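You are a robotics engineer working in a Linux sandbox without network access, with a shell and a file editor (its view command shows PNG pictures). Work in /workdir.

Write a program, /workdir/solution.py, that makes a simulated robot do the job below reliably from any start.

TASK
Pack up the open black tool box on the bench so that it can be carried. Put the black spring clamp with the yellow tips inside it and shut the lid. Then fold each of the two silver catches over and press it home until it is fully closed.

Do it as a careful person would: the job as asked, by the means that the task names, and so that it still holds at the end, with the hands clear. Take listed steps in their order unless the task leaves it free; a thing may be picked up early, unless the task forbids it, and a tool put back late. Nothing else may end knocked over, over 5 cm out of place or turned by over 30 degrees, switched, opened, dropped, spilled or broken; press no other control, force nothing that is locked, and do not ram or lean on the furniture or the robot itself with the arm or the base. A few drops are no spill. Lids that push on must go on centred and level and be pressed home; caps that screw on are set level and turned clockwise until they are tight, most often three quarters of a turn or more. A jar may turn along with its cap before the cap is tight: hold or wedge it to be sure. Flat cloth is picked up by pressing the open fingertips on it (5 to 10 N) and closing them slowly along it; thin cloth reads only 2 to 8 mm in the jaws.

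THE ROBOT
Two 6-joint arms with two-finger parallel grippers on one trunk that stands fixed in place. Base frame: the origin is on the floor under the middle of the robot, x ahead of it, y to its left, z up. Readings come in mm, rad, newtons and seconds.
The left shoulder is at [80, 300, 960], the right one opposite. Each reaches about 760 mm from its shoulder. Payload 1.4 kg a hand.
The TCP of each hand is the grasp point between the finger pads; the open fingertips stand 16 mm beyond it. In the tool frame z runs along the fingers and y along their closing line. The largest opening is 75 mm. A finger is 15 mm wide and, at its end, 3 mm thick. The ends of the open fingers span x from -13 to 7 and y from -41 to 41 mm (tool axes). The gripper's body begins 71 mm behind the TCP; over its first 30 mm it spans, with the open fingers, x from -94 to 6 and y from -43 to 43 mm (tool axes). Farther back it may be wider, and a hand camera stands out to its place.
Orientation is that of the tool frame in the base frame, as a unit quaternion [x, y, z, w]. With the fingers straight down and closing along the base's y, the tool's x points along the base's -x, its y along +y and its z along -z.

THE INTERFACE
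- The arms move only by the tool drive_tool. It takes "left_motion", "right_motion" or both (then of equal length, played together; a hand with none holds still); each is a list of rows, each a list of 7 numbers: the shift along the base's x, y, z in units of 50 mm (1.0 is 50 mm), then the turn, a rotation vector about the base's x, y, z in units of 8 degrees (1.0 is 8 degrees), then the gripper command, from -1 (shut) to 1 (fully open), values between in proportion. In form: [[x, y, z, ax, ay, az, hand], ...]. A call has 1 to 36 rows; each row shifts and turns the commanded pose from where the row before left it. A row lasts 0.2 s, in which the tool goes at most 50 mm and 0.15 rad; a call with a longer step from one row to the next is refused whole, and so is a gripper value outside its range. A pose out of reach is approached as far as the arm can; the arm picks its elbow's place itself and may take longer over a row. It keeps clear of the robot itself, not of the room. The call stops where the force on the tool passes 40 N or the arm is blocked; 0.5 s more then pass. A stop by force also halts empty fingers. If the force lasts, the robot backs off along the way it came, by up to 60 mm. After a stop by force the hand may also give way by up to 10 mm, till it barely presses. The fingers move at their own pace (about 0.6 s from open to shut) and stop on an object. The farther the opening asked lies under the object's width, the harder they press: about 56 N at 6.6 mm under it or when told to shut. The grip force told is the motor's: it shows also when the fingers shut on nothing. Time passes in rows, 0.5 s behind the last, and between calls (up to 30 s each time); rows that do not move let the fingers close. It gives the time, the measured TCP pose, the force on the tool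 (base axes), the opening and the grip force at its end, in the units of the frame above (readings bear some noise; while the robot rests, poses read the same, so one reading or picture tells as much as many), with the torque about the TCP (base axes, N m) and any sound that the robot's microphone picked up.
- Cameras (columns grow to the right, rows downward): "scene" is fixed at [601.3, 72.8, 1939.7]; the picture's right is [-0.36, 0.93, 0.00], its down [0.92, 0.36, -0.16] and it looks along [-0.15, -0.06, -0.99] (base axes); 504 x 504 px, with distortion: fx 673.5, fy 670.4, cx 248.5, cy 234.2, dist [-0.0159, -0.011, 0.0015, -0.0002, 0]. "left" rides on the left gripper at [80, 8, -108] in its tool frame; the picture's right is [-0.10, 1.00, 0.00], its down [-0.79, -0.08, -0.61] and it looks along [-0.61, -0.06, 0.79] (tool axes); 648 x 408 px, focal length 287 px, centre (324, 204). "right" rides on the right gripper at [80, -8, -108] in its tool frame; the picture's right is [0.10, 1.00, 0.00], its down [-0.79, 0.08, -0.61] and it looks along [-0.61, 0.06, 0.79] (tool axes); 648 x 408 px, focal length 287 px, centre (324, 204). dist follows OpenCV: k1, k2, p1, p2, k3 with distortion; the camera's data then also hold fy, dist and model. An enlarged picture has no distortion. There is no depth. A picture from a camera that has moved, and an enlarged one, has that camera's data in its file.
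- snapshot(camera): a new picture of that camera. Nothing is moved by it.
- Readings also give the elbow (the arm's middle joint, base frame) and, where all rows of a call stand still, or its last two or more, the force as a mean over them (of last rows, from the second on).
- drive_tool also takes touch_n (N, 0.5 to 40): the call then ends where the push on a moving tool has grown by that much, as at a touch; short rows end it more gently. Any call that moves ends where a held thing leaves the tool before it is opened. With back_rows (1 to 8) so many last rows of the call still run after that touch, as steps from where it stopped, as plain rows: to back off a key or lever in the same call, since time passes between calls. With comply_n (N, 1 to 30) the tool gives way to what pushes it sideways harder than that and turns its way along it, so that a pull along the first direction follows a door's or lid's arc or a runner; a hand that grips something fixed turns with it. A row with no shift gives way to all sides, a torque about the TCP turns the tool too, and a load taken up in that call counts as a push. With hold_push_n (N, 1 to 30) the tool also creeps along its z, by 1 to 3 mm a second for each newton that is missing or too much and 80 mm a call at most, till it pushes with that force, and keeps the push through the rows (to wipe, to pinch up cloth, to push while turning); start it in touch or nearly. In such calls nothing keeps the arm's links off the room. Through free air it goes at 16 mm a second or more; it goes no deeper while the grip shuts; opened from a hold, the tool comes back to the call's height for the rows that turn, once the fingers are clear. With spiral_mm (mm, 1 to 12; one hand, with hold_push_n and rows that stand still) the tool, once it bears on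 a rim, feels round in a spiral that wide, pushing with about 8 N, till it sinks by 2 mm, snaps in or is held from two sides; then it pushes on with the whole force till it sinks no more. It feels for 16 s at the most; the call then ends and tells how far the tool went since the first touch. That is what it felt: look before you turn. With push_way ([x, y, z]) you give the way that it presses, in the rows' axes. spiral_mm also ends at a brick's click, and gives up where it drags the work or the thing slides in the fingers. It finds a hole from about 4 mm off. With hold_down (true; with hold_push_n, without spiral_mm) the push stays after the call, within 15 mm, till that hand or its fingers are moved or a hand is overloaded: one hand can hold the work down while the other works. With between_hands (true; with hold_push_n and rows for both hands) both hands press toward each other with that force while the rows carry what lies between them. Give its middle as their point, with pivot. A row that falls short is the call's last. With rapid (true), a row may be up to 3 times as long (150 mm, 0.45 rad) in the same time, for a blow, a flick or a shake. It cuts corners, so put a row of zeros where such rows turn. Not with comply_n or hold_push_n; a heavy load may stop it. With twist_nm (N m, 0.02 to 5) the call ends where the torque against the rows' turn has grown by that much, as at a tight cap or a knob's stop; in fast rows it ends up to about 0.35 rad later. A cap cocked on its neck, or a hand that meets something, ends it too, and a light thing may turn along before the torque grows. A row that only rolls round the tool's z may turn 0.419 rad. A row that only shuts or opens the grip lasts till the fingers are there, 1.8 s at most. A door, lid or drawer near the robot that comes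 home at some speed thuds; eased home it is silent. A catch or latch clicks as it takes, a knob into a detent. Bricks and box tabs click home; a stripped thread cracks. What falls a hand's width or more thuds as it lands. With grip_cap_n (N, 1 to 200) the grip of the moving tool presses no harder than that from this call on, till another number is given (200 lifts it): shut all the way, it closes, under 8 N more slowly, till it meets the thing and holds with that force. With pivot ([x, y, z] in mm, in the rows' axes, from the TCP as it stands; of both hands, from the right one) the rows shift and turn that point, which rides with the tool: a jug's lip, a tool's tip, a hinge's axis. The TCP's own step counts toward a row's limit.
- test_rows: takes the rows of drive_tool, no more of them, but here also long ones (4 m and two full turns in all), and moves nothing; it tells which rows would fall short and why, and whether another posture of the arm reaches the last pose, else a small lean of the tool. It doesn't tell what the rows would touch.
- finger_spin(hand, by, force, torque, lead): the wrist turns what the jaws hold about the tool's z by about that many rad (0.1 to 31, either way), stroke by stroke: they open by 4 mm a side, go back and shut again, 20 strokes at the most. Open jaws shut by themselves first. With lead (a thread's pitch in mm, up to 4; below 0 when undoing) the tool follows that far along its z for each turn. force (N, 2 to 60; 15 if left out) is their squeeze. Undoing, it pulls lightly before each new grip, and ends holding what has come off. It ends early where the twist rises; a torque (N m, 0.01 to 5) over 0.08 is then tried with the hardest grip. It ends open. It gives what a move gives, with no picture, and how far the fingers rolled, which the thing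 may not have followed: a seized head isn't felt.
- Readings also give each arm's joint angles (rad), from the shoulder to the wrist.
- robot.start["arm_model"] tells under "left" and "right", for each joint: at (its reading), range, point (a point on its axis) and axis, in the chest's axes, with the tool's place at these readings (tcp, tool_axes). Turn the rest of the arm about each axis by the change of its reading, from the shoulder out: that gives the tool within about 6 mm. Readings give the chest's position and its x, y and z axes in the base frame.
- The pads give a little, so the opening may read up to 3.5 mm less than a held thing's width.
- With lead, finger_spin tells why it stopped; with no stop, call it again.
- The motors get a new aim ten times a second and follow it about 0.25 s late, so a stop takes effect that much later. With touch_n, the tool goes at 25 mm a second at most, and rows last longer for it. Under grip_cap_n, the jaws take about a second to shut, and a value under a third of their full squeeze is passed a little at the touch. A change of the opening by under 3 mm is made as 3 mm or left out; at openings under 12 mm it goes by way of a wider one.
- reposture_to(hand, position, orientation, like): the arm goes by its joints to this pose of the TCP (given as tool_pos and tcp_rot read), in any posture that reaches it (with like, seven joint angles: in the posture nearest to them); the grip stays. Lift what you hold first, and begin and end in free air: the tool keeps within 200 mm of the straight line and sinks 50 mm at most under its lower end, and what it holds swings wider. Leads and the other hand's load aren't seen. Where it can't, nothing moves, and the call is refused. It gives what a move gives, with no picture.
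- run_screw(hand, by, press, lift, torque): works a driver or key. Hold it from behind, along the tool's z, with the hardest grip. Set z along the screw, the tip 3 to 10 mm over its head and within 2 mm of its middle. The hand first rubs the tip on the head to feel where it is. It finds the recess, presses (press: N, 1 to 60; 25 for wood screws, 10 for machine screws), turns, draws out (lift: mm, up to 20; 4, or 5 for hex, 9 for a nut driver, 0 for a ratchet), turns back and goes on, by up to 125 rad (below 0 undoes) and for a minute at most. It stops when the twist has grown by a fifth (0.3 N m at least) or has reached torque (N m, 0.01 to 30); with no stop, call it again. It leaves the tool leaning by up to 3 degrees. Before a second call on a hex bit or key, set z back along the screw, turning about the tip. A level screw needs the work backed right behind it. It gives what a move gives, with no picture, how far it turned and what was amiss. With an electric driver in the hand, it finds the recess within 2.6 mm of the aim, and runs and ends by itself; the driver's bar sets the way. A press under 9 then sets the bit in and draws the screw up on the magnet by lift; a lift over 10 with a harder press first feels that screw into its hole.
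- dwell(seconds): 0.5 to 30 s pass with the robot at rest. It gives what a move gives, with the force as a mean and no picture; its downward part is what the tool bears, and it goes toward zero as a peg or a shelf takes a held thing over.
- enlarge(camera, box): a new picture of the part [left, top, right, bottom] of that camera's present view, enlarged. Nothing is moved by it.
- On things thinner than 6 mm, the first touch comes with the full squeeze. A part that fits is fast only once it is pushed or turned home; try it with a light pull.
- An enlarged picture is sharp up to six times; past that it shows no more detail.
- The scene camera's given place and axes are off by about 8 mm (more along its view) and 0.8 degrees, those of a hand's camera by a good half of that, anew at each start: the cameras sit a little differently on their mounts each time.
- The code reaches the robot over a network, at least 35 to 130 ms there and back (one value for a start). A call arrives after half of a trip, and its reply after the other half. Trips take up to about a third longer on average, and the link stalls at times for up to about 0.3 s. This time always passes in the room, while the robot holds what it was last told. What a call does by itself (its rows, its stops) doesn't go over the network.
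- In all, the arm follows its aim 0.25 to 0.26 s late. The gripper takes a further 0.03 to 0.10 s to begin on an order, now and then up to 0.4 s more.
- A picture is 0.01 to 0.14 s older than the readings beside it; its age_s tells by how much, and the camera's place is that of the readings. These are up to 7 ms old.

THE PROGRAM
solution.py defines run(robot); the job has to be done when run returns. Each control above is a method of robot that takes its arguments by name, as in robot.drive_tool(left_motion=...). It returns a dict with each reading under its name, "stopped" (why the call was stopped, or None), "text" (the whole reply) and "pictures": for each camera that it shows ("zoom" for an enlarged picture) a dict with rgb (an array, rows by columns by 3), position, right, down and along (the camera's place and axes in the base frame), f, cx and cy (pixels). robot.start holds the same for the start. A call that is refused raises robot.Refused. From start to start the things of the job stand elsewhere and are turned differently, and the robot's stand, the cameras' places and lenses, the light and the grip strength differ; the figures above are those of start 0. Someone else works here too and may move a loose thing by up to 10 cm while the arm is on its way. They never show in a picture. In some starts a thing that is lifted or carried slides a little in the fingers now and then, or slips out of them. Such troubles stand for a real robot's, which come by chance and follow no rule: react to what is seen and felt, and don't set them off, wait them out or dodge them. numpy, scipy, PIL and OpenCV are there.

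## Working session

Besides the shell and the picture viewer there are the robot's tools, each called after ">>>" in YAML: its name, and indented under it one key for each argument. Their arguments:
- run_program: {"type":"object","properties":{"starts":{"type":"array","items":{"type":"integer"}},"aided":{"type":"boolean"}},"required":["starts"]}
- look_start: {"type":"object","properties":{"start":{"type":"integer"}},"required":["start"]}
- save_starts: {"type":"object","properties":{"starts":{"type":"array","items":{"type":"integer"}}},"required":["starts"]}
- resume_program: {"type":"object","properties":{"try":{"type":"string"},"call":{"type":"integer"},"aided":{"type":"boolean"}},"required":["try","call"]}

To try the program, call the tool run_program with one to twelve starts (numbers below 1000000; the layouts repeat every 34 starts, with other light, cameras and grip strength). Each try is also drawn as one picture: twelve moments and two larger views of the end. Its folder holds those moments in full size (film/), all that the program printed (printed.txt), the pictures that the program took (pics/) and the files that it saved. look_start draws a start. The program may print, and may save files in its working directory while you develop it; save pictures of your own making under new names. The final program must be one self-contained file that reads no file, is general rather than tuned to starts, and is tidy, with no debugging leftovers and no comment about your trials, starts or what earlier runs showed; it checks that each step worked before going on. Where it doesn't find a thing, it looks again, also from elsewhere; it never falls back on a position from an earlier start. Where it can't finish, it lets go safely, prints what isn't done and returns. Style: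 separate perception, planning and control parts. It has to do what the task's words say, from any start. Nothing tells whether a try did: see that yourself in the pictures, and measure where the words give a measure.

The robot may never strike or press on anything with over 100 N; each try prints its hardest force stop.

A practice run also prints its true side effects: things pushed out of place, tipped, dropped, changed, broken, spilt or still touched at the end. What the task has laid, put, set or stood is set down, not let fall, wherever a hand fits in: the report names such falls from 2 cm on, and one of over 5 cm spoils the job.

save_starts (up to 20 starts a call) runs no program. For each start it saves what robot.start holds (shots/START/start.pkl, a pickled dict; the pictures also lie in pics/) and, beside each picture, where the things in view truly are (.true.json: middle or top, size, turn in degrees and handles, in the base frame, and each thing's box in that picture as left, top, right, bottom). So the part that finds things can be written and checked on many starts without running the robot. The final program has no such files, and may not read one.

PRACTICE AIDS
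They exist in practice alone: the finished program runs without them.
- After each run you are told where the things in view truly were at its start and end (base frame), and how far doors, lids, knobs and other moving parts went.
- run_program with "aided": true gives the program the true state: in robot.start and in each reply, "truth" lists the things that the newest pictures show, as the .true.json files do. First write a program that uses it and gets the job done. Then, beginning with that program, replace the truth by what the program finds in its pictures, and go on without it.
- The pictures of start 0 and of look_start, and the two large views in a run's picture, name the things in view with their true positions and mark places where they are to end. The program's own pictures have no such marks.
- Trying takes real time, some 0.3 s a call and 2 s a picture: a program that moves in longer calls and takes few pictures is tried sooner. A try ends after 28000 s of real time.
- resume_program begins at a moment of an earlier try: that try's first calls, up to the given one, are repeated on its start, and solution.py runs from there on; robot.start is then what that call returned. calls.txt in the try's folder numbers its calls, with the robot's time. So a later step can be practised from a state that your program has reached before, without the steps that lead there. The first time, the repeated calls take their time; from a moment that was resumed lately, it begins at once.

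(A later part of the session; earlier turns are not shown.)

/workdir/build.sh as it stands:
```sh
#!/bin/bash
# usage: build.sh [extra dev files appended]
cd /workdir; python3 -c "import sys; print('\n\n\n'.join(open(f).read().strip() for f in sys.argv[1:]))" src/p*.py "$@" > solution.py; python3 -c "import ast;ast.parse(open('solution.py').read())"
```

```bash
cd /workdir && ./build.sh && awk 'length>120' solution.py | wc -l && wc -l solution.py && grep -n -i -E "truth|open\(|pickle|debug|dbg|TODO|start [0-9]|trial|print\(" solution.py; python3 -m pyflakes solution.py 2>&1 | head; cat src/p0_geometry.py src/p1_shapes.py src/p3_finding.py
```

```text
0
1741 solution.py
1741:            print(f"Not done: {name} ({trouble}).")
python3.13: No module named pyflakes
"""Packs the tool box: clamp in, lid shut, both catches folded over and pressed home.

Lengths are in mm. The box frame has its origin on the bench under the middle of the box,
x along the box, y toward the catches and z up. The clamp frame has its origin on the bench
under the clamp's rivet and x toward the jaws.
"""
from collections import namedtuple
from contextlib import suppress
from copy import copy
from functools import partial
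from itertools import cycle

import cv2
import numpy as np
from scipy.spatial.transform import Rotation

# =============================================================================== geometry

X, Y, Z = np.eye(3)


def unit(v):
    v = np.asarray(v, float)
    return v / np.maximum(np.linalg.norm(v, axis=-1, keepdims=True), 1e-12)


def dot(a, b):
    return (a * b).sum(-1)


def turn(vector):
    """The rotation matrix of a rotation vector (rad)."""
    return Rotation.from_rotvec(vector).as_matrix()


def turn_vector(matrix):
    return Rotation.from_matrix(matrix).as_rotvec()


def grid(*axes):
    """All combinations of the given values, one in each row."""
    return np.stack([a.ravel() for a in np.meshgrid(*axes, indexing="ij")], -1).astype(float)


def resample(corners, spacing):
    """Evenly spaced points along a polyline, and its direction at each."""
    corners = np.asarray(corners, float)
    ends = np.r_[0, np.cumsum(np.linalg.norm(np.diff(corners[:, :3], axis=0), axis=1))]
    count = max(1, round(ends[-1] / spacing))
    at = (np.arange(count) + 0.5) * ends[-1] / count
    points = np.stack([np.interp(at, ends, column) for column in corners.T], -1)
    return points, unit(np.diff(corners[:, :3], axis=0))[np.searchsorted(ends, at) - 1]


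class Pose:
    """A position and an orientation, or an array of them."""

    def __init__(self, position=(0, 0, 0), axes=np.eye(3)):
        self.p = np.asarray(position, float)
        self.R = np.asarray(axes, float)

    @staticmethod
    def flat(x, y, z, yaw):
        return Pose((x, y, z), turn(yaw * Z))

    @property
    def yaw(self):
        return np.arctan2(self.R[..., 1, 0], self.R[..., 0, 0])

    def at(self, point):
        """One local point, in outer coordinates."""
        return self.p + (self.R @ np.asarray(point, float)[..., None])[..., 0]

    def place(self, points):
        """A list of local points, in outer coordinates."""
        return self.p[..., None, :] + np.asarray(points, float) @ np.swapaxes(self.R, -1, -2)

    def local(self, points):
        """Outer points, in local coordinates."""
        return (points - self.p) @ self.R

    def __matmul__(self, inner):
        return Pose(self.at(inner.p), self.R @ inner.R)

    def __getitem__(self, index):
        return Pose(self.p[index], np.broadcast_to(self.R, self.p.shape + (3,))[index])

    def inverse(self):
        back = np.swapaxes(self.R, -1, -2)
        return Pose(-(back @ self.p[..., None])[..., 0], back)

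    def shifted(self, shift):
        return Pose(self.p + shift, self.R)

    def nudged(self, change):
        """Shifted by change[:3] and turned on the spot by change[3:], both in outer axes."""
        return Pose(self.p + change[..., :3], turn(change[..., 3:]) @ self.R)

    def change_to(self, other):
        return np.r_[other.p - self.p, turn_vector(other.R @ self.R.T)]

    def distance_to(self, other, radius):
        """How far at most the points within a radius go on the way to another pose."""
        change = self.change_to(other)
        return np.linalg.norm(change[:3]) + radius * np.linalg.norm(change[3:])


# ================================================================================= shapes

BENCH_HEIGHT = 860.0
WORK_MIDDLE = np.array([560.0, 0.0, BENCH_HEIGHT])  # of the part of the bench that both arms reach
BOX_HALF_LENGTH, BOX_HALF_WIDTH, BOX_HEIGHT, BOX_FLOOR = 196.0, 100.5, 121.5, 6.0
BOX_TAPER, BOX_WALL = 5.7, 4.0
LID_HINGE, LID_OPEN = (0.0, -106.0, 124.0), 105.0
LID_HALF_LENGTH, LID_DEPTH, LID_HEIGHT = 199.0, 207.0, 54.0
LID_HANDLE = (-85.0, 90.0, 50.0), (85.0, 120.0, 82.0)
CATCH_PLACES, CATCH_HINGE, CATCH_OPEN = (-112.0, 112.0), (107.0, 91.0), 100.0
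CATCH_HALF_WIDTH, CATCH_LENGTH, CATCH_FACE = 16.6, 62.0, 7.0
CATCH_PLATE, CATCH_FOLDED = (-4.0, 58.0), 6.0
FULL_OPENING = 75.0
FINGERTIP = np.array([0.0, 0.0, 16.0])

# A finger's sections: tool z, lowest tool x and thickness. Its other edge runs straight along FINGER_EDGE.
FINGER = np.array([(16, -5, 2.1), (8, -12.2, 3.6), (0, -18.7, 5.1), (-11, -25.5, 7), (-28, -36.6, 14.1),
                   (-42, -60, 20), (-52, -96, 21), (-66, -96, 21)])
FINGER_EDGE = 6.4

# Middle lines of one half of the clamp: x, y, z and radius.
CLAMP_ARM = np.array([(-70, 35, 12, 6), (-40, 28.5, 12, 7), (-15, 22, 12, 7), (5, 20, 12, 6.5), (33, 19.5, 12, 6.5),
                      (50, 14, 12, 6.5)])
CLAMP_SLEEVE = np.array([(-83, 40.3, 12, 7), (-38, 36.1, 12, 7)])
CLAMP_JAWS = np.array([(49, 0, 12, 8.5), (68, 0, 12, 8.5)])
CLAMP_CORNERS = np.array([(-85, 47, 12), (-85, -47, 12), (69, 0, 12)])
CLAMP_LEVEL = 12.0
MIRROR = np.array([1, -1, 1, 1])


def lid_pose(box, angle):
    """The lid's frame: origin on the hinge, y toward its front edge, z out of its top."""
    return box @ Pose(LID_HINGE, turn(np.radians(angle) * X))


def catch_pose(box, place, angle):
    """A catch's frame: origin on its hinge, z along the plate, y out of the face that is pressed."""
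    return box @ Pose((place, *CATCH_HINGE), turn(-np.radians(angle) * X))


def finger_points(opening):
    """Points on the outer faces of both fingers, in the tool frame."""
    return np.array([(x, side * (opening / 2 + thickness), z)
                     for side in (-1, 1) for z, low, thickness in FINGER
                     for x in np.linspace(low, FINGER_EDGE, int((FINGER_EDGE - low) / 18) + 2)])


def clamp_balls():
    """The clamp as balls (x, y, z, radius) in its own frame."""
    lines = (CLAMP_ARM, CLAMP_ARM * MIRROR, CLAMP_SLEEVE, CLAMP_SLEEVE * MIRROR, CLAMP_JAWS)
    return np.vstack([resample(line, 9)[0] for line in lines] + [(0, y, CLAMP_LEVEL, 10) for y in (-6, 6)])




# The share of its edges that a thing has to show, where it is expected or after a search.
BOX_SEEN, CATCH_SEEN, CLAMP_SEEN, CLAMP_FOUND, CLAMP_SEEN_FROM_ABOVE = 0.55, 0.6, 0.47, 0.55, 0.62


class Sighting:
    """Where a thing was seen, how the camera is truly turned against its reading, and how well that fits."""

    def __init__(self, pose, twist, fit):
        self.pose, self.twist, self.support, self.count = pose, twist, fit.support, fit.count
        self.merit = fit.merit


def best_of(sightings):
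    return max(sightings, key=lambda sighting: sighting.merit)


def locate(view, pivot, edges_for, guess, spread, guesses=None):
    """Fits a level thing near a guess. The spread is of its x, y, z and yaw and of the camera's turn about a pivot."""

    def thing(x):
        return Pose(guess.p + x[..., :3], turn(x[..., 3:4] * Z) @ guess.R)

    def camera_for(x):
        twist = turn(x[..., 4:])
        return thing(x).inverse() @ Pose(pivot + twist @ (view.pose.p - pivot), twist @ view.pose.R)

    fit = fit_model(view, edges_for, camera_for, spread, guesses)
    return Sighting(thing(fit.x), turn(fit.x[4:]), fit)


def fit_mount(view, hand, opening):
    """The camera's true place on the hand, from where it sees the fingers, and how well that fits."""
    mount, edges = hand.inverse() @ view.pose, finger_edges(opening)
    fit = fit_model(view, lambda camera: edges, mount.nudged, (4, 4, 4, 0.007, 0.007, 0.007))
    return mount.nudged(fit.x), fit.support


def hide_hand(view, hand, opening):
    for side in (-1, 1):
        view.hide(hand.place([(x, side * (opening / 2 + y), z) for z, low, thickness in FINGER
                              for x in (low, FINGER_EDGE) for y in (0, thickness)]))
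    view.hide(hand.place(grid([-96, FINGER_EDGE], [-55, 55], [-64, -100])))


def hide_box(view, box, lid, catches):
    for solid in box_solids(lid):
        view.hide(box.place(solid))
    for place, angle in zip(CATCH_PLACES, catches):
        plate = grid([-CATCH_HALF_WIDTH, CATCH_HALF_WIDTH], [CATCH_FACE], [0, CATCH_LENGTH])
        view.hide(catch_pose(box, place, angle).place(plate))


def search_box(view, lid, catches, hand=None):
    """Looks for the box all over the part of the bench that the arms reach; a hand's camera may be turned more."""
    middle, yaws = Pose(WORK_MIDDLE), np.radians(np.arange(-36, 37, 4))
    guesses = grid(np.arange(-180, 181, 12), np.arange(-240, 241, 12), [0], yaws, [0], [0], [0])
    look = box_edges(view, lid, catches)
    rough = locate(view, middle.p, look, middle, (150, 150, 5, 0.5, 0.002, 0.002, 0.002), guesses)
    if hand:
        return locate(view, hand.p, look, rough.pose, (25, 25, 15, 0.05, 0.05, 0.05, 0.001))
    return locate(view, rough.pose.p, look, rough.pose, (10, 10, 10, 0.03, 0.01, 0.01, 0.001))


def plan_view(view, centre, half_size, cell):
    """A picture's maps and usable part as seen from straight above on a level square; rows run along y."""
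    steps = np.arange(-half_size, half_size + cell / 2, cell)
    points = centre + np.stack([*np.meshgrid(steps, steps), np.zeros((len(steps), len(steps)))], -1)
    pixels = view.project(points)
    return points, sample(view.maps, pixels), view.shows(pixels)


def clamp_guesses(view, centre, half_size, channels, count=4, cell=3.0):
    """The poses around a point at which the picture looks most like the clamp."""
    points, maps, usable = plan_view(view, centre + CLAMP_LEVEL * Z, half_size + 90, cell)
    narrow = cv2.morphologyEx(maps, cv2.MORPH_BLACKHAT, cv2.getStructuringElement(cv2.MORPH_ELLIPSE, (11, 11)))
    narrow = cv2.GaussianBlur(np.clip(narrow[..., :2] / [1.0, 0.7], 0, 1) * usable[..., None], (0, 0), 1.0)
    lines = {SHADE: (CLAMP_ARM[1:], CLAMP_ARM[1:] * MIRROR), YELLOW: (CLAMP_SLEEVE, CLAMP_SLEEVE * MIRROR, CLAMP_JAWS)}
    yaws, reach = np.radians(np.arange(0, 360, 6)), int(100 / cell)
    scores = np.zeros((len(yaws),) + usable.shape)
    for channel in channels:
        for line in lines[channel]:
            spots = resample(line, 4)[0][:, :3]
            for score, yaw in zip(scores, yaws):
                columns, rows, _ = np.round(spots @ turn(yaw * Z).T / cell).astype(int).T + reach
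                kernel = np.zeros((2 * reach + 1,) * 2)
                np.add.at(kernel, (rows, columns), 1 / len(spots))
                score += cv2.filter2D(narrow[..., channel], -1, kernel, borderType=cv2.BORDER_CONSTANT)
    guesses = []
    for _ in range(count):
        index, row, column = np.unravel_index(np.argmax(scores), scores.shape)
        guesses.append(Pose.flat(*points[row, column, :2], centre[2], yaws[index]))
        alike = np.cos(yaws - yaws[index]) > 0.85
        scores[alike, max(row - 8, 0):row + 9, max(column - 8, 0):column + 9] = 0
    return guesses


def search_clamp(view, pivot, centre, half_size, twist, in_box=False):
    """Looks for the clamp around a point of the bench or, by its yellow parts alone, of the box's floor."""
    channels = (YELLOW,) if in_box else (SHADE, YELLOW)
    edges_for = clamp_edges(view)
    spread = 8, 8, 6, 0.08, twist, twist, 0.001
    return best_of(locate(view, guess.p if pivot is None else pivot, edges_for, guess, spread)
                   for guess in clamp_guesses(view, centre, half_size, channels))


def find_litter(view, clamp, half_size=160.0, cell=4.0):
    """Balls over whatever else stands out from the bench around the clamp."""
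    points, maps, usable = plan_view(view, clamp.p + 9 * Z, half_size, cell)
    white = (60 * (maps[..., BLUE] - 3)).clip(0, 255).astype(np.uint8)
    filled = np.where(usable, white, np.median(white[usable])).astype(np.uint8)
    contrast = (white - cv2.medianBlur(filled, 15).astype(float)) / 60
    marked = (usable & ((contrast > 0.25) | (contrast < -0.6))).astype(np.uint8)
    spots = points[cv2.erode(marked, np.ones((3, 3))) > 0]
    balls = np.pad(spots, ((0, 0), (0, 1)), constant_values=8.0)
    balls = balls[ball_gap(balls[:, None], place_balls(clamp, clamp_balls())) > 3]
    return balls[np.unique(np.round(balls[:, :2] / 7), axis=0, return_index=True)[1]]
```

```bash
cd /workdir && cat src/p2_vision.py
```

```text
# ============================================================================= perception

SHADE, YELLOW, BLUE = 0, 1, 2
MODEL_GRAIN = 0.5  # mm
CHANCE_SUPPORT = 0.42  # the share of its edges that a wrongly placed model may find


class View:
    """A picture with its camera. Its maps are low on dark things, low on yellow things and high on white things."""

    def __init__(self, picture, pose=None):
        axes = np.column_stack([picture["right"], picture["down"], picture["along"]])
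        self.pose = pose or Pose(picture["position"], Rotation.from_matrix(axes).as_matrix())
        self.focus = np.array([picture["f"], picture.get("fy", picture["f"])])
        self.centre = np.array([picture["cx"], picture["cy"]]) - 0.5
        self.distortion = picture.get("dist")
        rgb = cv2.GaussianBlur(np.asarray(picture["rgb"], np.float32), (0, 0), 0.8)
        red, green, blue = cv2.split(rgb)
        yellow = (np.minimum(red, green) - blue - 0.7 * np.abs(red - green)) / (np.maximum(red, green) + 60)
        self.maps = np.dstack([1.4 * np.log(rgb.mean(2) + 50), -4 * yellow, np.log(blue + 30)])
        self.usable = np.ones(red.shape, np.uint8)

    def project(self, points, pose=None):
        """Pixel places of points; those behind the camera land far outside the picture."""
        seen = (pose or self.pose).local(points)
        flat = seen[..., :2] / np.maximum(seen[..., 2:], 1.0)
        if self.distortion is not None:
            k1, k2, p1, p2, k3 = self.distortion
            x, y = np.moveaxis(np.clip(flat, -1, 1), -1, 0)
            r = x * x + y * y
            bend = k1 * r + k2 * r ** 2 + k3 * r ** 3
            flat = flat + np.stack([x * bend + 2 * p1 * x * y + p2 * (r + 2 * x * x),
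                                    y * bend + 2 * p2 * x * y + p1 * (r + 2 * y * y)], -1)
        return np.clip(self.centre + self.focus * flat, -2e4, 2e4)

    def hide(self, points):
        """Leaves the part of the picture that these points enclose out of all fits."""
        ahead = points[self.pose.local(points)[:, 2] > 10]
        if len(ahead) > 2:
            outline = cv2.convexHull(self.project(ahead).astype(np.int32))
            cv2.fillConvexPoly(self.usable, outline, 0)
            cv2.polylines(self.usable, [outline], True, 0, 14)

    def hide_balls(self, balls, margin):
        for ball, pixel, seen in zip(balls, self.project(balls[:, :3]), self.pose.local(balls[:, :3])):
            if seen[2] > ball[3] + margin:
                radius = self.focus[0] * (ball[3] + margin) * np.linalg.norm(seen) / seen[2] ** 2
                cv2.circle(self.usable, (int(pixel[0]), int(pixel[1])), int(min(radius, 2000)), 0, -1)

    def shows(self, pixels):
        height, width = self.usable.shape
        u, v = np.moveaxis(np.round(pixels).astype(int), -1, 0)
        inside = (u > 2) & (v > 2) & (u < width - 3) & (v < height - 3)
        return inside & (self.usable[v.clip(0, height - 1), u.clip(0, width - 1)] > 0)


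def sample(image, pixels):
    """Values of an image at a two-dimensional array of pixel places."""
    return cv2.remap(image, pixels.astype(np.float32), None, cv2.INTER_LINEAR, borderMode=cv2.BORDER_REPLICATE)


class Edges:
    """Points on edges of a thing. Toward `outward` the edge's map rises; if not `signed`, it may also fall."""

    def __init__(self, points, tangents, outward, channel=SHADE, signed=True):
        self.points, self.tangents = points, tangents
        self.outward = np.broadcast_to(outward, points.shape)
        self.channel = np.broadcast_to(channel, len(points))
        self.signed = np.broadcast_to(signed, len(points))

    def columns(self):
        return self.points, self.tangents, self.outward, self.channel, self.signed

    def __getitem__(self, index):
        return Edges(*(column[index] for column in self.columns()))

    @staticmethod
    def join(parts):
        return Edges(*map(np.concatenate, zip(*(part.columns() for part in parts))))

    def placed(self, pose):
        return Edges(pose.place(self.points), self.tangents @ pose.R.T, self.outward @ pose.R.T,
                     self.channel, self.signed)

    def normals(self, view, camera):
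        """Steps outward across the edges in the picture: of a pixel, or of more where a model is not that fine."""
        pixels = view.project(self.points, camera)
        across = unit(view.project(self.points + self.tangents, camera) - pixels)[:, ::-1] * [1, -1]
        side = dot(across, view.project(self.points + self.outward, camera) - pixels)
        size = np.maximum(MODEL_GRAIN * view.focus[0] / np.maximum(camera.local(self.points)[:, 2], 30), 1)
        return across * np.where(side < 0, -size, size)[:, None]


class Fit:
    """How a model lies on a picture: its parameters, and what share of its visible edges is found.

    Each edge point counts by the length that it stands for in the picture.
    """

    def __init__(self, x, found=(), lengths=()):
        self.x, self.count = x, len(found)
        self.support = np.average(found, weights=lengths) if self.count else 0.0
        self.merit = (self.support - CHANCE_SUPPORT) * np.sum(lengths)


def edge_offsets(view, edges, pixels, normals, reach):
    """For each edge point, how far across it the best matching edge lies, and how strong that is (0 to 1)."""
    steps = np.arange(-reach - 2, reach + 3.0)
    places = pixels[:, None] + steps[:, None] * normals[:, None]
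    profiles = sample(view.maps, places)[np.arange(len(pixels)), :, edges.channel]
    slope = (profiles[:, 2:] - profiles[:, :-2]) / 2
    slope = np.where(edges.signed[:, None], slope, np.maximum(slope, -0.7 * slope))
    before, here, after = slope[:, :-2], slope[:, 1:-1], slope[:, 2:]
    strength = np.clip(here / 0.12, 0, None) * (here >= before) * (here > after) * view.shows(places[:, 2:-2])
    best = np.argmax(np.sqrt(strength) * np.exp(-(steps[2:-2] / (reach + 1)) ** 2), axis=1)
    pick = np.arange(len(pixels)), best
    between = 0.5 * (before - after)[pick] / np.minimum((before - 2 * here + after)[pick], -1e-6)
    return steps[2:-2][best] + between.clip(-1, 1), np.minimum(strength[pick], 1)


def refine(view, edges_for, camera_for, spread, x, reaches):
    """Moves the parameters x until the model's edges lie on the picture's; `spread` is their prior."""
    fit = Fit(x)
    for reach in reaches:
        camera = camera_for(x)
        edges = edges_for(camera)
        edges = edges[view.shows(view.project(edges.points, camera))]
        if len(edges.points) < 12:
            return Fit(x)
        pixels, normals = view.project(edges.points, camera), edges.normals(view, camera)
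        offsets, strength = edge_offsets(view, edges, pixels, normals, reach)
        slopes = np.stack([dot(view.project(edges.points, camera_for(x + step)) - pixels, normals)
                           for step in np.diag(spread / 100)], -1) * 100 / dot(normals, normals)[:, None]
        apart = np.linalg.norm(np.diff(pixels, axis=0), axis=1).clip(0.1, 12) / 4
        lengths = np.minimum(np.r_[apart, np.inf], np.r_[np.inf, apart])
        step = np.zeros(len(x))
        for width in (reach, reach / 2, reach / 4):
            misses = (offsets - slopes @ step) / max(width, 0.8)
            weights = 0.25 * np.sqrt(lengths) * strength / (1 + misses ** 2) ** 2
            information = slopes.T @ (slopes * weights[:, None]) + np.eye(len(x))
            step = np.linalg.solve(information, slopes.T @ (weights * offsets) - x / spread)
        x = x + step * spread
        fit = Fit(x, np.minimum(2 * strength, 1) * np.exp(-((offsets - slopes @ step) / 2) ** 2), lengths)
    return fit


def fit_model(view, edges_for, camera_for, spread, guesses=None, tries=5):
    """Lays a model on a picture. camera_for(x) gives the camera in the model's frame for parameters x."""
    spread = np.asarray(spread, float)
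    if guesses is None:
        guesses = np.random.default_rng(0).normal(size=(3000, len(spread))) * spread
    camera = camera_for(0 * spread)
    edges = edges_for(camera)
    edges = edges[view.shows(view.project(edges.points, camera))]
    starts = [0 * spread]
    if len(edges.points) >= 12:
        edges = edges[::max(1, len(edges.points) // 120)]
        blurred = cv2.GaussianBlur(view.maps, (0, 0), 4.0)
        across = 5 * edges.normals(view, camera)
        cameras = camera_for(guesses)
        pixels = view.project(edges.points, Pose(cameras.p[:, None], cameras.R))
        rise = sample(blurred, pixels + across) - sample(blurred, pixels - across)
        rise = rise[:, np.arange(len(across)), edges.channel] * view.shows(pixels)
        rise = np.where(edges.signed, rise, np.maximum(rise, -0.5 * rise))
        starts += list(guesses[np.argsort(-np.tanh(rise / 0.5).mean(1))[:tries]])
    fits = [refine(view, edges_for, camera_for, spread, x, (12, 8, 5, 3, 3)) for x in starts]
    return max(fits, key=lambda fit: fit.merit - np.sum((fit.x / spread) ** 2))


def finger_edges(opening):
    """The outline of both fingers as the hand camera sees it, in the tool frame."""
    parts = []
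    for side in (-1, 1):
        inner = side * opening / 2
        back = [(FINGER_EDGE, inner + side * thickness, z) for z, _, thickness in FINGER[:6]]
        slant = [(FINGER_EDGE, inner, FINGERTIP[2])] + [(low, inner, z) for z, low, _ in FINGER[:5]]
        tip = [slant[0], back[0]]
        for line, outward, spacing in ((tip, Z, 0.7), (slant, -side * Y, 2.5), (back, side * Y, 2.0)):
            parts.append(Edges(*resample(line, spacing), outward))
    return Edges.join(parts)


def rounded_ring(half_x, low_y, high_y, radius, z):
    """Points round a level rectangle with round corners."""
    corners = ((half_x - radius, high_y - radius), (radius - half_x, high_y - radius),
               (radius - half_x, low_y + radius), (half_x - radius, low_y + radius))
    ring = [(x + radius * np.cos(a), y + radius * np.sin(a), z)
            for quarter, (x, y) in enumerate(corners) for a in np.pi / 2 * (quarter + np.linspace(0, 1, 4))]
    return np.vstack([ring, resample(ring + ring[:1], 25)[0]])


def plate_edges(x, half_width, y, low, high, sides=(0, 1, 2, 3), signed=True):
    """The rim of a bright upright plate that faces along y; its sides count from the lower one."""
    corners = np.array([(x - half_width, y, low), (x + half_width, y, low), (x + half_width, y, high),
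                        (x - half_width, y, high), (x - half_width, y, low)])
    lines = (resample(corners[side:side + 2], 4) for side in sides)
    return Edges.join([Edges(points, tangents, np.cross(tangents, Y), SHADE, signed) for points, tangents in lines])


def rounded_block(centre, half_sizes, radius, yaw=0.0):
    """Points on the round corners of a level block."""
    ways = unit(grid([0, 1, 2], [0, 1, 2], [0, 1, 2])[1:])
    corners = grid([-1, 1], [-1, 1], [-1, 1])[:, None] * (np.subtract(half_sizes, radius) + radius * ways)
    return Pose.flat(*centre, yaw).place(corners.reshape(-1, 3))


def outline_edges(view, solids, camera, spacing, channel):
    """The common outline of convex solids, each given by points on it."""
    outlines = []
    for solid in solids:
        solid = solid[camera.local(solid)[:, 2] > 15]
        if len(solid) > 2:
            pixels = view.project(solid, camera).astype(np.float32)
            order = cv2.convexHull(pixels, returnPoints=False)[:, 0]
            outlines.append((solid[np.r_[order, order[0]]], pixels[order]))
    parts = []
    for corners, own in outlines:
        points, tangents = resample(corners, spacing)
        outward = unit(np.cross(tangents, points - camera.p))
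        outward *= np.sign(dot(outward, points - corners.mean(0)))[:, None]
        others = [polygon for _, polygon in outlines if polygon is not own]
        beside = view.project(points[:, None] + outward[:, None] * [[0.5], [8]], camera).tolist()
        free = [all(cv2.pointPolygonTest(polygon, pixel, False) < 0 for polygon in others for pixel in pair)
                for pair in beside]
        parts.append(Edges(points, tangents, outward, channel)[np.array(free)])
    return parts


def box_solids(lid):
    """Points on the box's body and on its lid, in the box frame."""
    body = [rounded_ring(BOX_HALF_LENGTH - inset, inset - BOX_HALF_WIDTH, BOX_HALF_WIDTH - inset, 5, z)
            for inset, z in ((BOX_TAPER, 0), (0, BOX_HEIGHT))]
    cover = [rounded_ring(LID_HALF_LENGTH - inset, 2 + inset, LID_DEPTH - inset, 11, z)
             for inset, z in ((0, 3), (3.2, LID_HEIGHT - 5.4), (8.6, LID_HEIGHT))]
    return np.vstack(body), lid_pose(Pose(), lid).place(np.vstack(cover))


def box_edges(view, lid, catches):
    """A function that gives the edges which the box shows to a camera, in the box frame."""
    solids, cover = box_solids(lid), lid_pose(Pose(), lid)

    def edges_for(camera):
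        parts = outline_edges(view, solids, camera, 8, SHADE)
        for part in parts:
            part.signed = cover.local(part.points)[:, 2] < (LID_HEIGHT / 2 if lid < 45 else np.inf)
        for place, angle in zip(CATCH_PLACES, catches):
            if cover.local(camera.p)[1] > LID_DEPTH + 30 and angle > 45:
                low, sides = (-12.5, (0, 1, 2, 3)) if lid > 6 else (2, (1, 2, 3))
                parts.append(plate_edges(place, 19.7, LID_DEPTH + 4.3, low, 22.4, sides).placed(cover))
            if camera.p[1] > BOX_HALF_WIDTH + 80 and angle > 45:
                parts.append(plate_edges(place, 23, CATCH_HINGE[0], 96, 125, (1, 2, 3) if lid > 6 else (1, 3)))
            if camera.p[1] > BOX_HALF_WIDTH:
                plate = plate_edges(0, CATCH_HALF_WIDTH, CATCH_FACE, 6, CATCH_PLATE[1], (1, 3), signed=False)
                parts.append(plate.placed(catch_pose(Pose(), place, angle)))
        return Edges.join(parts)

    return edges_for


def clamp_edges(view):
    """A function that gives the outlines of the clamp's yellow parts and of its rivet, in the clamp frame."""
    sleeve = rounded_block((-60.7, 38.6, CLAMP_LEVEL), (24.9, 6.4, 9.9), 5.5, np.radians(-6.5))
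    solids = sleeve, sleeve * [1, -1, 1], rounded_block((58.1, 0, CLAMP_LEVEL), (10.2, 7.5, 11.5), 2.5)
    spokes = np.array([(np.cos(a), np.sin(a), 0) for a in np.radians(np.arange(0, 360, 30))])
    rivet = Edges(6.2 * spokes + (0.8, 0, 22.5), np.cross(Z, spokes), -spokes)
    arms = np.vstack([resample(line, 4)[0] for line in (CLAMP_ARM, CLAMP_ARM * MIRROR)])

    def edges_for(camera):
        edges = Edges.join([rivet, *outline_edges(view, solids, camera, 3, YELLOW)])
        rays, centres = edges.points - camera.p, arms[:, :3] - camera.p
        nearest = np.minimum(rays @ centres.T / dot(rays, rays)[:, None], 1)[..., None] * rays[:, None]
        return edges[(np.linalg.norm(nearest - centres, axis=-1) > arms[:, 3]).all(1)]

    return edges_for
```

```bash
cd /workdir && cat src/p4_planning.py
```

```text
# =============================================================================== planning

JOINTS = [0, 1, 3, 4, 5, 6]
JOINT_MARGIN = np.radians(3)
TRAVEL_CLEARANCE = 30.0
CLUTTER_HEIGHT = 105.0
STIFFNESS = np.array([80e3, 80e3, 80e3, 10e3, 10e3, 10e3])  # of the joints, N mm / rad
HARDEST_PUSH = 33.0  # N
SIGHT = unit((0, -0.25, 1))  # in a hand camera's axes: the middle of what it sees over the fingers


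class Mishap(Exception):
    """A step has gone wrong or cannot be done as things stand."""


class Kinematics:
    """One arm: a turning base, three parallel hinges, a sideways hinge and a roll."""

    def __init__(self, start, side):
        model = start["arm_model"][side]
        chest = Pose(start["chest position"], Rotation.from_matrix(np.transpose(start["chest axes"])).as_matrix())
        base, shoulder, elbow, hinge, swivel, roll = chest.place(model["point"])[JOINTS]
        axes = unit(model["axis"])[JOINTS] @ chest.R.T
        tool = chest @ Pose(model["tcp"], Rotation.from_matrix(np.transpose(model["tool_axes"])).as_matrix())
        wrist = swivel + axes[4] * dot(roll - swivel, axes[4])
        self.base = np.r_[base[:2], shoulder[2]]
        self.lengths = np.linalg.norm(np.diff([self.base, shoulder, elbow, hinge, wrist], axis=0), axis=1)
        self.wrist = tool.local(wrist)
        angles = self.solve(tool)
        signs = np.sign(dot(self.jacobian(angles)[3:].T, axes))
        travel = (np.array(model["range"]) - np.array(model["at"])[:, None])[JOINTS]
        self.low, self.high = np.sort(angles[:, None] + signs[:, None] * travel).T

    @staticmethod
    def plane(swing):
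        """The level direction in which the arm points, and the normal of its plane."""
        out = np.cos(swing)[..., None] * X + np.sin(swing)[..., None] * Y
        return out, np.cross(Z, out)

    def solve(self, pose):
        """The joint angles of a pose; out of reach, the elbow is straight."""
        offset, upper, fore, last = self.lengths
        wrist = pose.at(self.wrist) - self.base
        swing = np.arctan2(wrist[..., 1], wrist[..., 0])
        out, normal = self.plane(swing)
        x, z = pose.R[..., 0], pose.R[..., 2]
        link = unit(z - dot(z, normal)[..., None] * normal)
        ahead, up = dot(wrist - last * link, out) - offset, (wrist - last * link)[..., 2]
        elbow = np.arccos(np.clip((ahead ** 2 + up ** 2 - upper ** 2 - fore ** 2) / (2 * upper * fore), -1, 1))
        shoulder = np.arctan2(ahead, up) - np.arctan2(fore * np.sin(elbow), upper + fore * np.cos(elbow))
        pitch = (np.arctan2(dot(link, out), link[..., 2]) - shoulder - elbow + np.pi) % (2 * np.pi) - np.pi
        level = np.cross(normal, link)
        roll = np.arctan2(dot(np.cross(x, level), z), dot(x, level))
        return np.stack([swing, shoulder, elbow, pitch, -np.arcsin(dot(z, normal).clip(-1, 1)), roll], -1)

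    def links(self, angles):
        """The places of shoulder, elbow, last hinge and wrist."""
        out, _ = self.plane(angles[..., 0])
        slopes = np.cumsum(angles[..., 1:4], -1)[..., None]
        ways = np.concatenate([out[..., None, :], np.sin(slopes) * out[..., None, :] + np.cos(slopes) * Z], -2)
        return self.base + np.cumsum(self.lengths[:, None] * ways, -2)

    def forward(self, angles):
        _, normal = self.plane(angles[..., 0])
        places = self.links(angles)
        link = unit(places[..., 3, :] - places[..., 2, :])
        swivel, roll = angles[..., 4:5], angles[..., 5:6]
        z, level = np.cos(swivel) * link - np.sin(swivel) * normal, np.cross(normal, link)
        x = np.cos(roll) * level - np.sin(roll) * np.cross(z, level)
        axes = np.stack([x, np.cross(z, x), z], -1)
        return Pose(places[..., 3, :] - axes @ self.wrist, axes)

    def jacobian(self, angles, point=(0, 0, 0)):
        """How a point of the tool shifts (mm) and how the tool turns (rad) with each joint."""
        poses = self.forward(angles + 1e-5 * np.eye(7, 6)) @ Pose(point)
        return np.column_stack([poses[6].change_to(poses[joint]) for joint in range(6)]) / 1e-5

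    def margin(self, angles):
        """How far the joints are from their limits and the elbow from being straight (rad)."""
        return np.minimum(np.minimum(angles - self.low, self.high - angles).min(-1), (angles[..., 2] - 0.23) / 2)


def hand_balls(opening):
    """The hand as balls (x, y, z, radius) in the tool frame: fingers, body, motor, wrist and camera."""
    fingers = np.pad(finger_points(opening), ((0, 0), (0, 1)))
    body = grid(np.linspace(-90, 1, 5), np.linspace(-39, 39, 4), [-73, -92], [7])
    rest = [(-44, 0, -110, 31), (-44, 0, -135, 31), (-44, 0, -170, 44), (88, 8, -120, 21)]
    return np.vstack([fingers, body, rest, grid([0, 20, 40, 60], [6], [-122], [9])])


ROUGH_HAND = np.array([(-10, 0, -20, 50), (-44, 0, -85, 70), (-44, 0, -170, 44), (88, 8, -120, 21)], float)
NO_BALLS = np.zeros((0, 4))


def place_balls(pose, balls):
    centres = pose.place(balls[:, :3])
    return np.concatenate([centres, np.broadcast_to(balls[:, 3:], centres.shape[:-1] + (1,))], -1)


def ball_gap(balls, others):
    """The least gap between two sets of balls."""
    apart = np.linalg.norm(balls[..., :, None, :3] - others[..., None, :, :3], axis=-1)
    return (apart - balls[..., :, None, 3] - others[..., None, :, 3]).min((-1, -2), initial=1e3)


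def block_distance(points, low, high):
    """Signed distance from an upright block."""
    low, high = np.array(low), np.array(high)
    excess = np.abs(points - (low + high) / 2) - (high - low) / 2
    return np.linalg.norm(np.maximum(excess, 0), axis=-1) + np.minimum(excess.max(-1), 0)


class Arm:
    """What is known of one arm. `angles` are its readings and `aim` is the posture that it has been told to take.

    The hand truly lies off its readings by `shift` and by `wrist_error` in its last joints.
    """

    def __init__(self, start, side):
        self.side, self.kinematics = side, Kinematics(start, side)
        self.shift, self.wrist_error = np.zeros(3), np.zeros(6)
        self.read(start)
        self.aim, self.grip, self.load = self.angles, FULL_OPENING, NO_BALLS
        self.mount, self.mount_support = self.pose.inverse() @ View(start["pictures"][side]).pose, 0.0

    def read(self, reply):
        axes = Rotation.from_quat(reply[f"{self.side}_tcp_rot"]).as_matrix()
        self.angles = self.kinematics.solve(Pose(reply[f"{self.side}_tool_pos"], axes))
        self.opening, self.force = reply[f"{self.side}_grip_width"], np.array(reply[f"{self.side}_force"])
        self.is_held_back = np.linalg.norm(self.force) > 22 or np.linalg.norm(reply[f"{self.side}_wrist_torque"]) > 0.6

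    @property
    def pose(self):
        return self.pose_at(self.angles)

    def pose_at(self, angles):
        forward = self.kinematics.forward
        return Pose(forward(angles).p + self.shift, forward(angles + self.wrist_error).R)

    def angles_for(self, pose):
        axes = self.kinematics.forward(self.kinematics.solve(pose) - self.wrist_error).R
        return self.kinematics.solve(Pose(pose.p - self.shift, axes))

    def margin(self, angles):
        """How far the joints are from their limits, as read and truly: a nearly straight elbow bends the wrist more."""
        true = angles + self.wrist_error
        true[..., 3] += 0.036 / np.maximum(angles[..., 2], 0.1)
        return np.minimum(self.kinematics.margin(angles), self.kinematics.margin(true))

    def correct(self, pose):
        """Takes this as the hand's true pose at its present readings."""
        self.shift = pose.p - self.kinematics.forward(self.angles).p
        axes = self.kinematics.jacobian(self.angles)[3:, 3:]
        for _ in range(2):
            twist = self.pose.change_to(pose)[3:]
            self.wrist_error[3:] += np.linalg.solve(axes.T @ axes + 0.2 * np.eye(3), axes.T @ twist)

    def balls(self, angles, hand):
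        """The arm's links, the motor that stands out from its wrist and the given balls of its hand."""
        at = np.array([0.5, 0.75, 1, 1.2, 1.4, 1.6, 1.8, 2, 2.5, 3])
        joints, (_, normal) = self.kinematics.links(angles), self.kinematics.plane(angles[..., 0])
        centres = np.clip(1 - np.abs(at[:, None] - np.arange(4)), 0, 1) @ joints + self.shift
        centres[..., -1, :] += 45 * np.cross(unit(joints[..., 3, :] - joints[..., 2, :]), normal)
        links = np.concatenate([centres, np.full(centres.shape[:-1] + (1,), 44.0)], -1)
        return np.concatenate([place_balls(self.pose_at(angles), hand), links], -2)


class Room:
    """What stands in an arm's way: the bench, the box, the clamp, the things behind the box and the robot."""

    def __init__(self, arms, box=None):
        self.arms, self.box, self.clamp, self.litter = arms, box, None, NO_BALLS
        self.lid, self.catches, self.left_out = LID_OPEN, [CATCH_OPEN, CATCH_OPEN], ()

    def without(self, *parts):
        room = copy(self)
        room.left_out += parts
        return room

    def with_lid(self, angle):
        room = copy(self)
        room.lid = angle
        return room

    def is_in_box(self, point):
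        return bool((np.abs(self.box.local(point)[:2]) < (BOX_HALF_LENGTH, BOX_HALF_WIDTH)).all())

    def distance(self, points):
        """How far points are from the nearest part of the room."""
        local = self.box.local(points)
        size = np.array([BOX_HALF_LENGTH, BOX_HALF_WIDTH, BOX_HEIGHT])
        inner = size[:2] - BOX_WALL - BOX_TAPER / 2
        cover = lid_pose(Pose(), self.lid).local(local)
        parts = {
            "bench": local[..., 2],
            "box": np.maximum(block_distance(local, size * [-1, -1, 0], size),
                              -block_distance(local, (*-inner, -1e3), (*inner, 1e3))),
            "lid": np.minimum(block_distance(cover, (-LID_HALF_LENGTH, 2, 0), (LID_HALF_LENGTH, LID_DEPTH, LID_HEIGHT)),
                              block_distance(cover, *LID_HANDLE)),
            "clutter": np.minimum(block_distance(local, (-280, -900, 0), (600, -size[1] - 60, CLUTTER_HEIGHT)),
                                  block_distance(local, (size[0] + 20, -900, 0), (600, 0, CLUTTER_HEIGHT))),
            "trunk": block_distance(points, (-150, -400, 0), (130, 400, 930)),
        }
        for index, (place, angle) in enumerate(zip(CATCH_PLACES, self.catches)):
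            plate = catch_pose(Pose(), place, angle).local(local)
            parts[f"catch {index}"] = block_distance(plate, (-CATCH_HALF_WIDTH - 2, 0, -8),
                                                     (CATCH_HALF_WIDTH + 2, CATCH_FACE + 6, CATCH_LENGTH + 4))
        if self.clamp is not None:
            parts["clamp"] = block_distance(self.clamp.local(points), (-86, -47, 0), (69, 47, 24))
        return np.min([distance for name, distance in parts.items() if name not in self.left_out], axis=0)

    def gap(self, balls):
        return (self.distance(balls[..., :3]) - balls[..., 3]).min(-1)

    def clearance(self, arm, angles, hand=None):
        """How clear of the room and of the other arm these postures are, by default with the hand as it is."""
        if hand is None:
            hand = np.vstack([hand_balls(max(arm.opening, arm.grip)), arm.load])
        other = self.arms[arm is self.arms[0]]
        apart = ball_gap(arm.balls(angles, ROUGH_HAND), other.balls(other.angles, ROUGH_HAND))
        return np.minimum(self.gap(arm.balls(angles, hand)), apart - 10)


def tool_axes(tilts, headings, rolls):
    """Tool orientations: leaning from straight down by a tilt toward a heading, then rolled (degrees)."""
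    tilt, heading, roll = grid(tilts, headings, rolls).T
    return Rotation.from_euler("ZYZ", np.c_[heading, 180 - tilt, roll], degrees=True).as_matrix()


def any_tool_axes(step):
    """Orientations all over the lower half, and a little above it, about `step` degrees apart."""
    return np.concatenate([
        tool_axes([tilt], np.linspace(0, 360, max(1, round(360 * np.sin(np.radians(tilt)) / step)), endpoint=False),
                  np.arange(0, 360, step)) for tilt in np.arange(0, 101, step)])


def between(start, end, step=0.04):
    """Joint angles at short steps from one posture to another, without the first."""
    count = int(np.abs(end - start).max() / step) + 1
    return start + (end - start) * (np.arange(1, count + 1) / count)[:, None]


def plan_route(room, arm, goal):
    """Postures through which the arm gets to a goal posture in the clear."""
    start, kinematics = arm.angles, arm.kinematics
    ends = np.array([start, goal])
    tips, near = kinematics.forward(ends).p, room.clearance(arm, ends) - 2

    def is_free(first, last):
        angles = between(first, last)
        away = np.linalg.norm(kinematics.forward(angles).p[:, None] - tips, axis=-1)
        needed = np.maximum(near + 0.2 * np.maximum(away - 20, 0), np.minimum(near + 0.4 * away, 6))
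        needed = np.minimum(TRAVEL_CLEARANCE, needed.min(1))
        return all((room.clearance(arm, angles[part::4]) > needed[part::4]).all()
                   for part in range(min(4, len(angles))))

    if is_free(start, goal):
        return [goal]
    random = np.random.default_rng(0)
    stops = start + random.random((1500, 1)) * (goal - start)
    stops += random.normal(size=stops.shape) * random.uniform(0.05, 0.6, (len(stops), 1))
    stops = stops[arm.margin(stops) > JOINT_MARGIN]
    stops = stops[room.clearance(arm, stops) > TRAVEL_CLEARANCE]
    detour = (np.linalg.norm(stops[:, None] - ends, axis=-1)
              + np.linalg.norm(kinematics.forward(stops).p[:, None] - tips, axis=-1) / 200).sum(1)
    after_start, before_goal = [], []
    for stop in stops[np.argsort(detour)]:
        reached, leads_on = is_free(start, stop), is_free(stop, goal)
        if reached and leads_on:
            return [stop, goal]
        if reached or leads_on:
            for other in (before_goal if reached else after_start)[:12]:
                if is_free(stop, other):
                    return [stop, other, goal] if reached else [other, stop, goal]
            (after_start if reached else before_goal).append(stop)
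    raise Mishap(f"no free way for the {arm.side} arm")
```

```bash
cd /workdir && md5sum solution.py && cp solution.py solution_clean_0955.py
```

```text
6d91320b59f1d6016fa4e73e0ff6c0f2  solution.py
```

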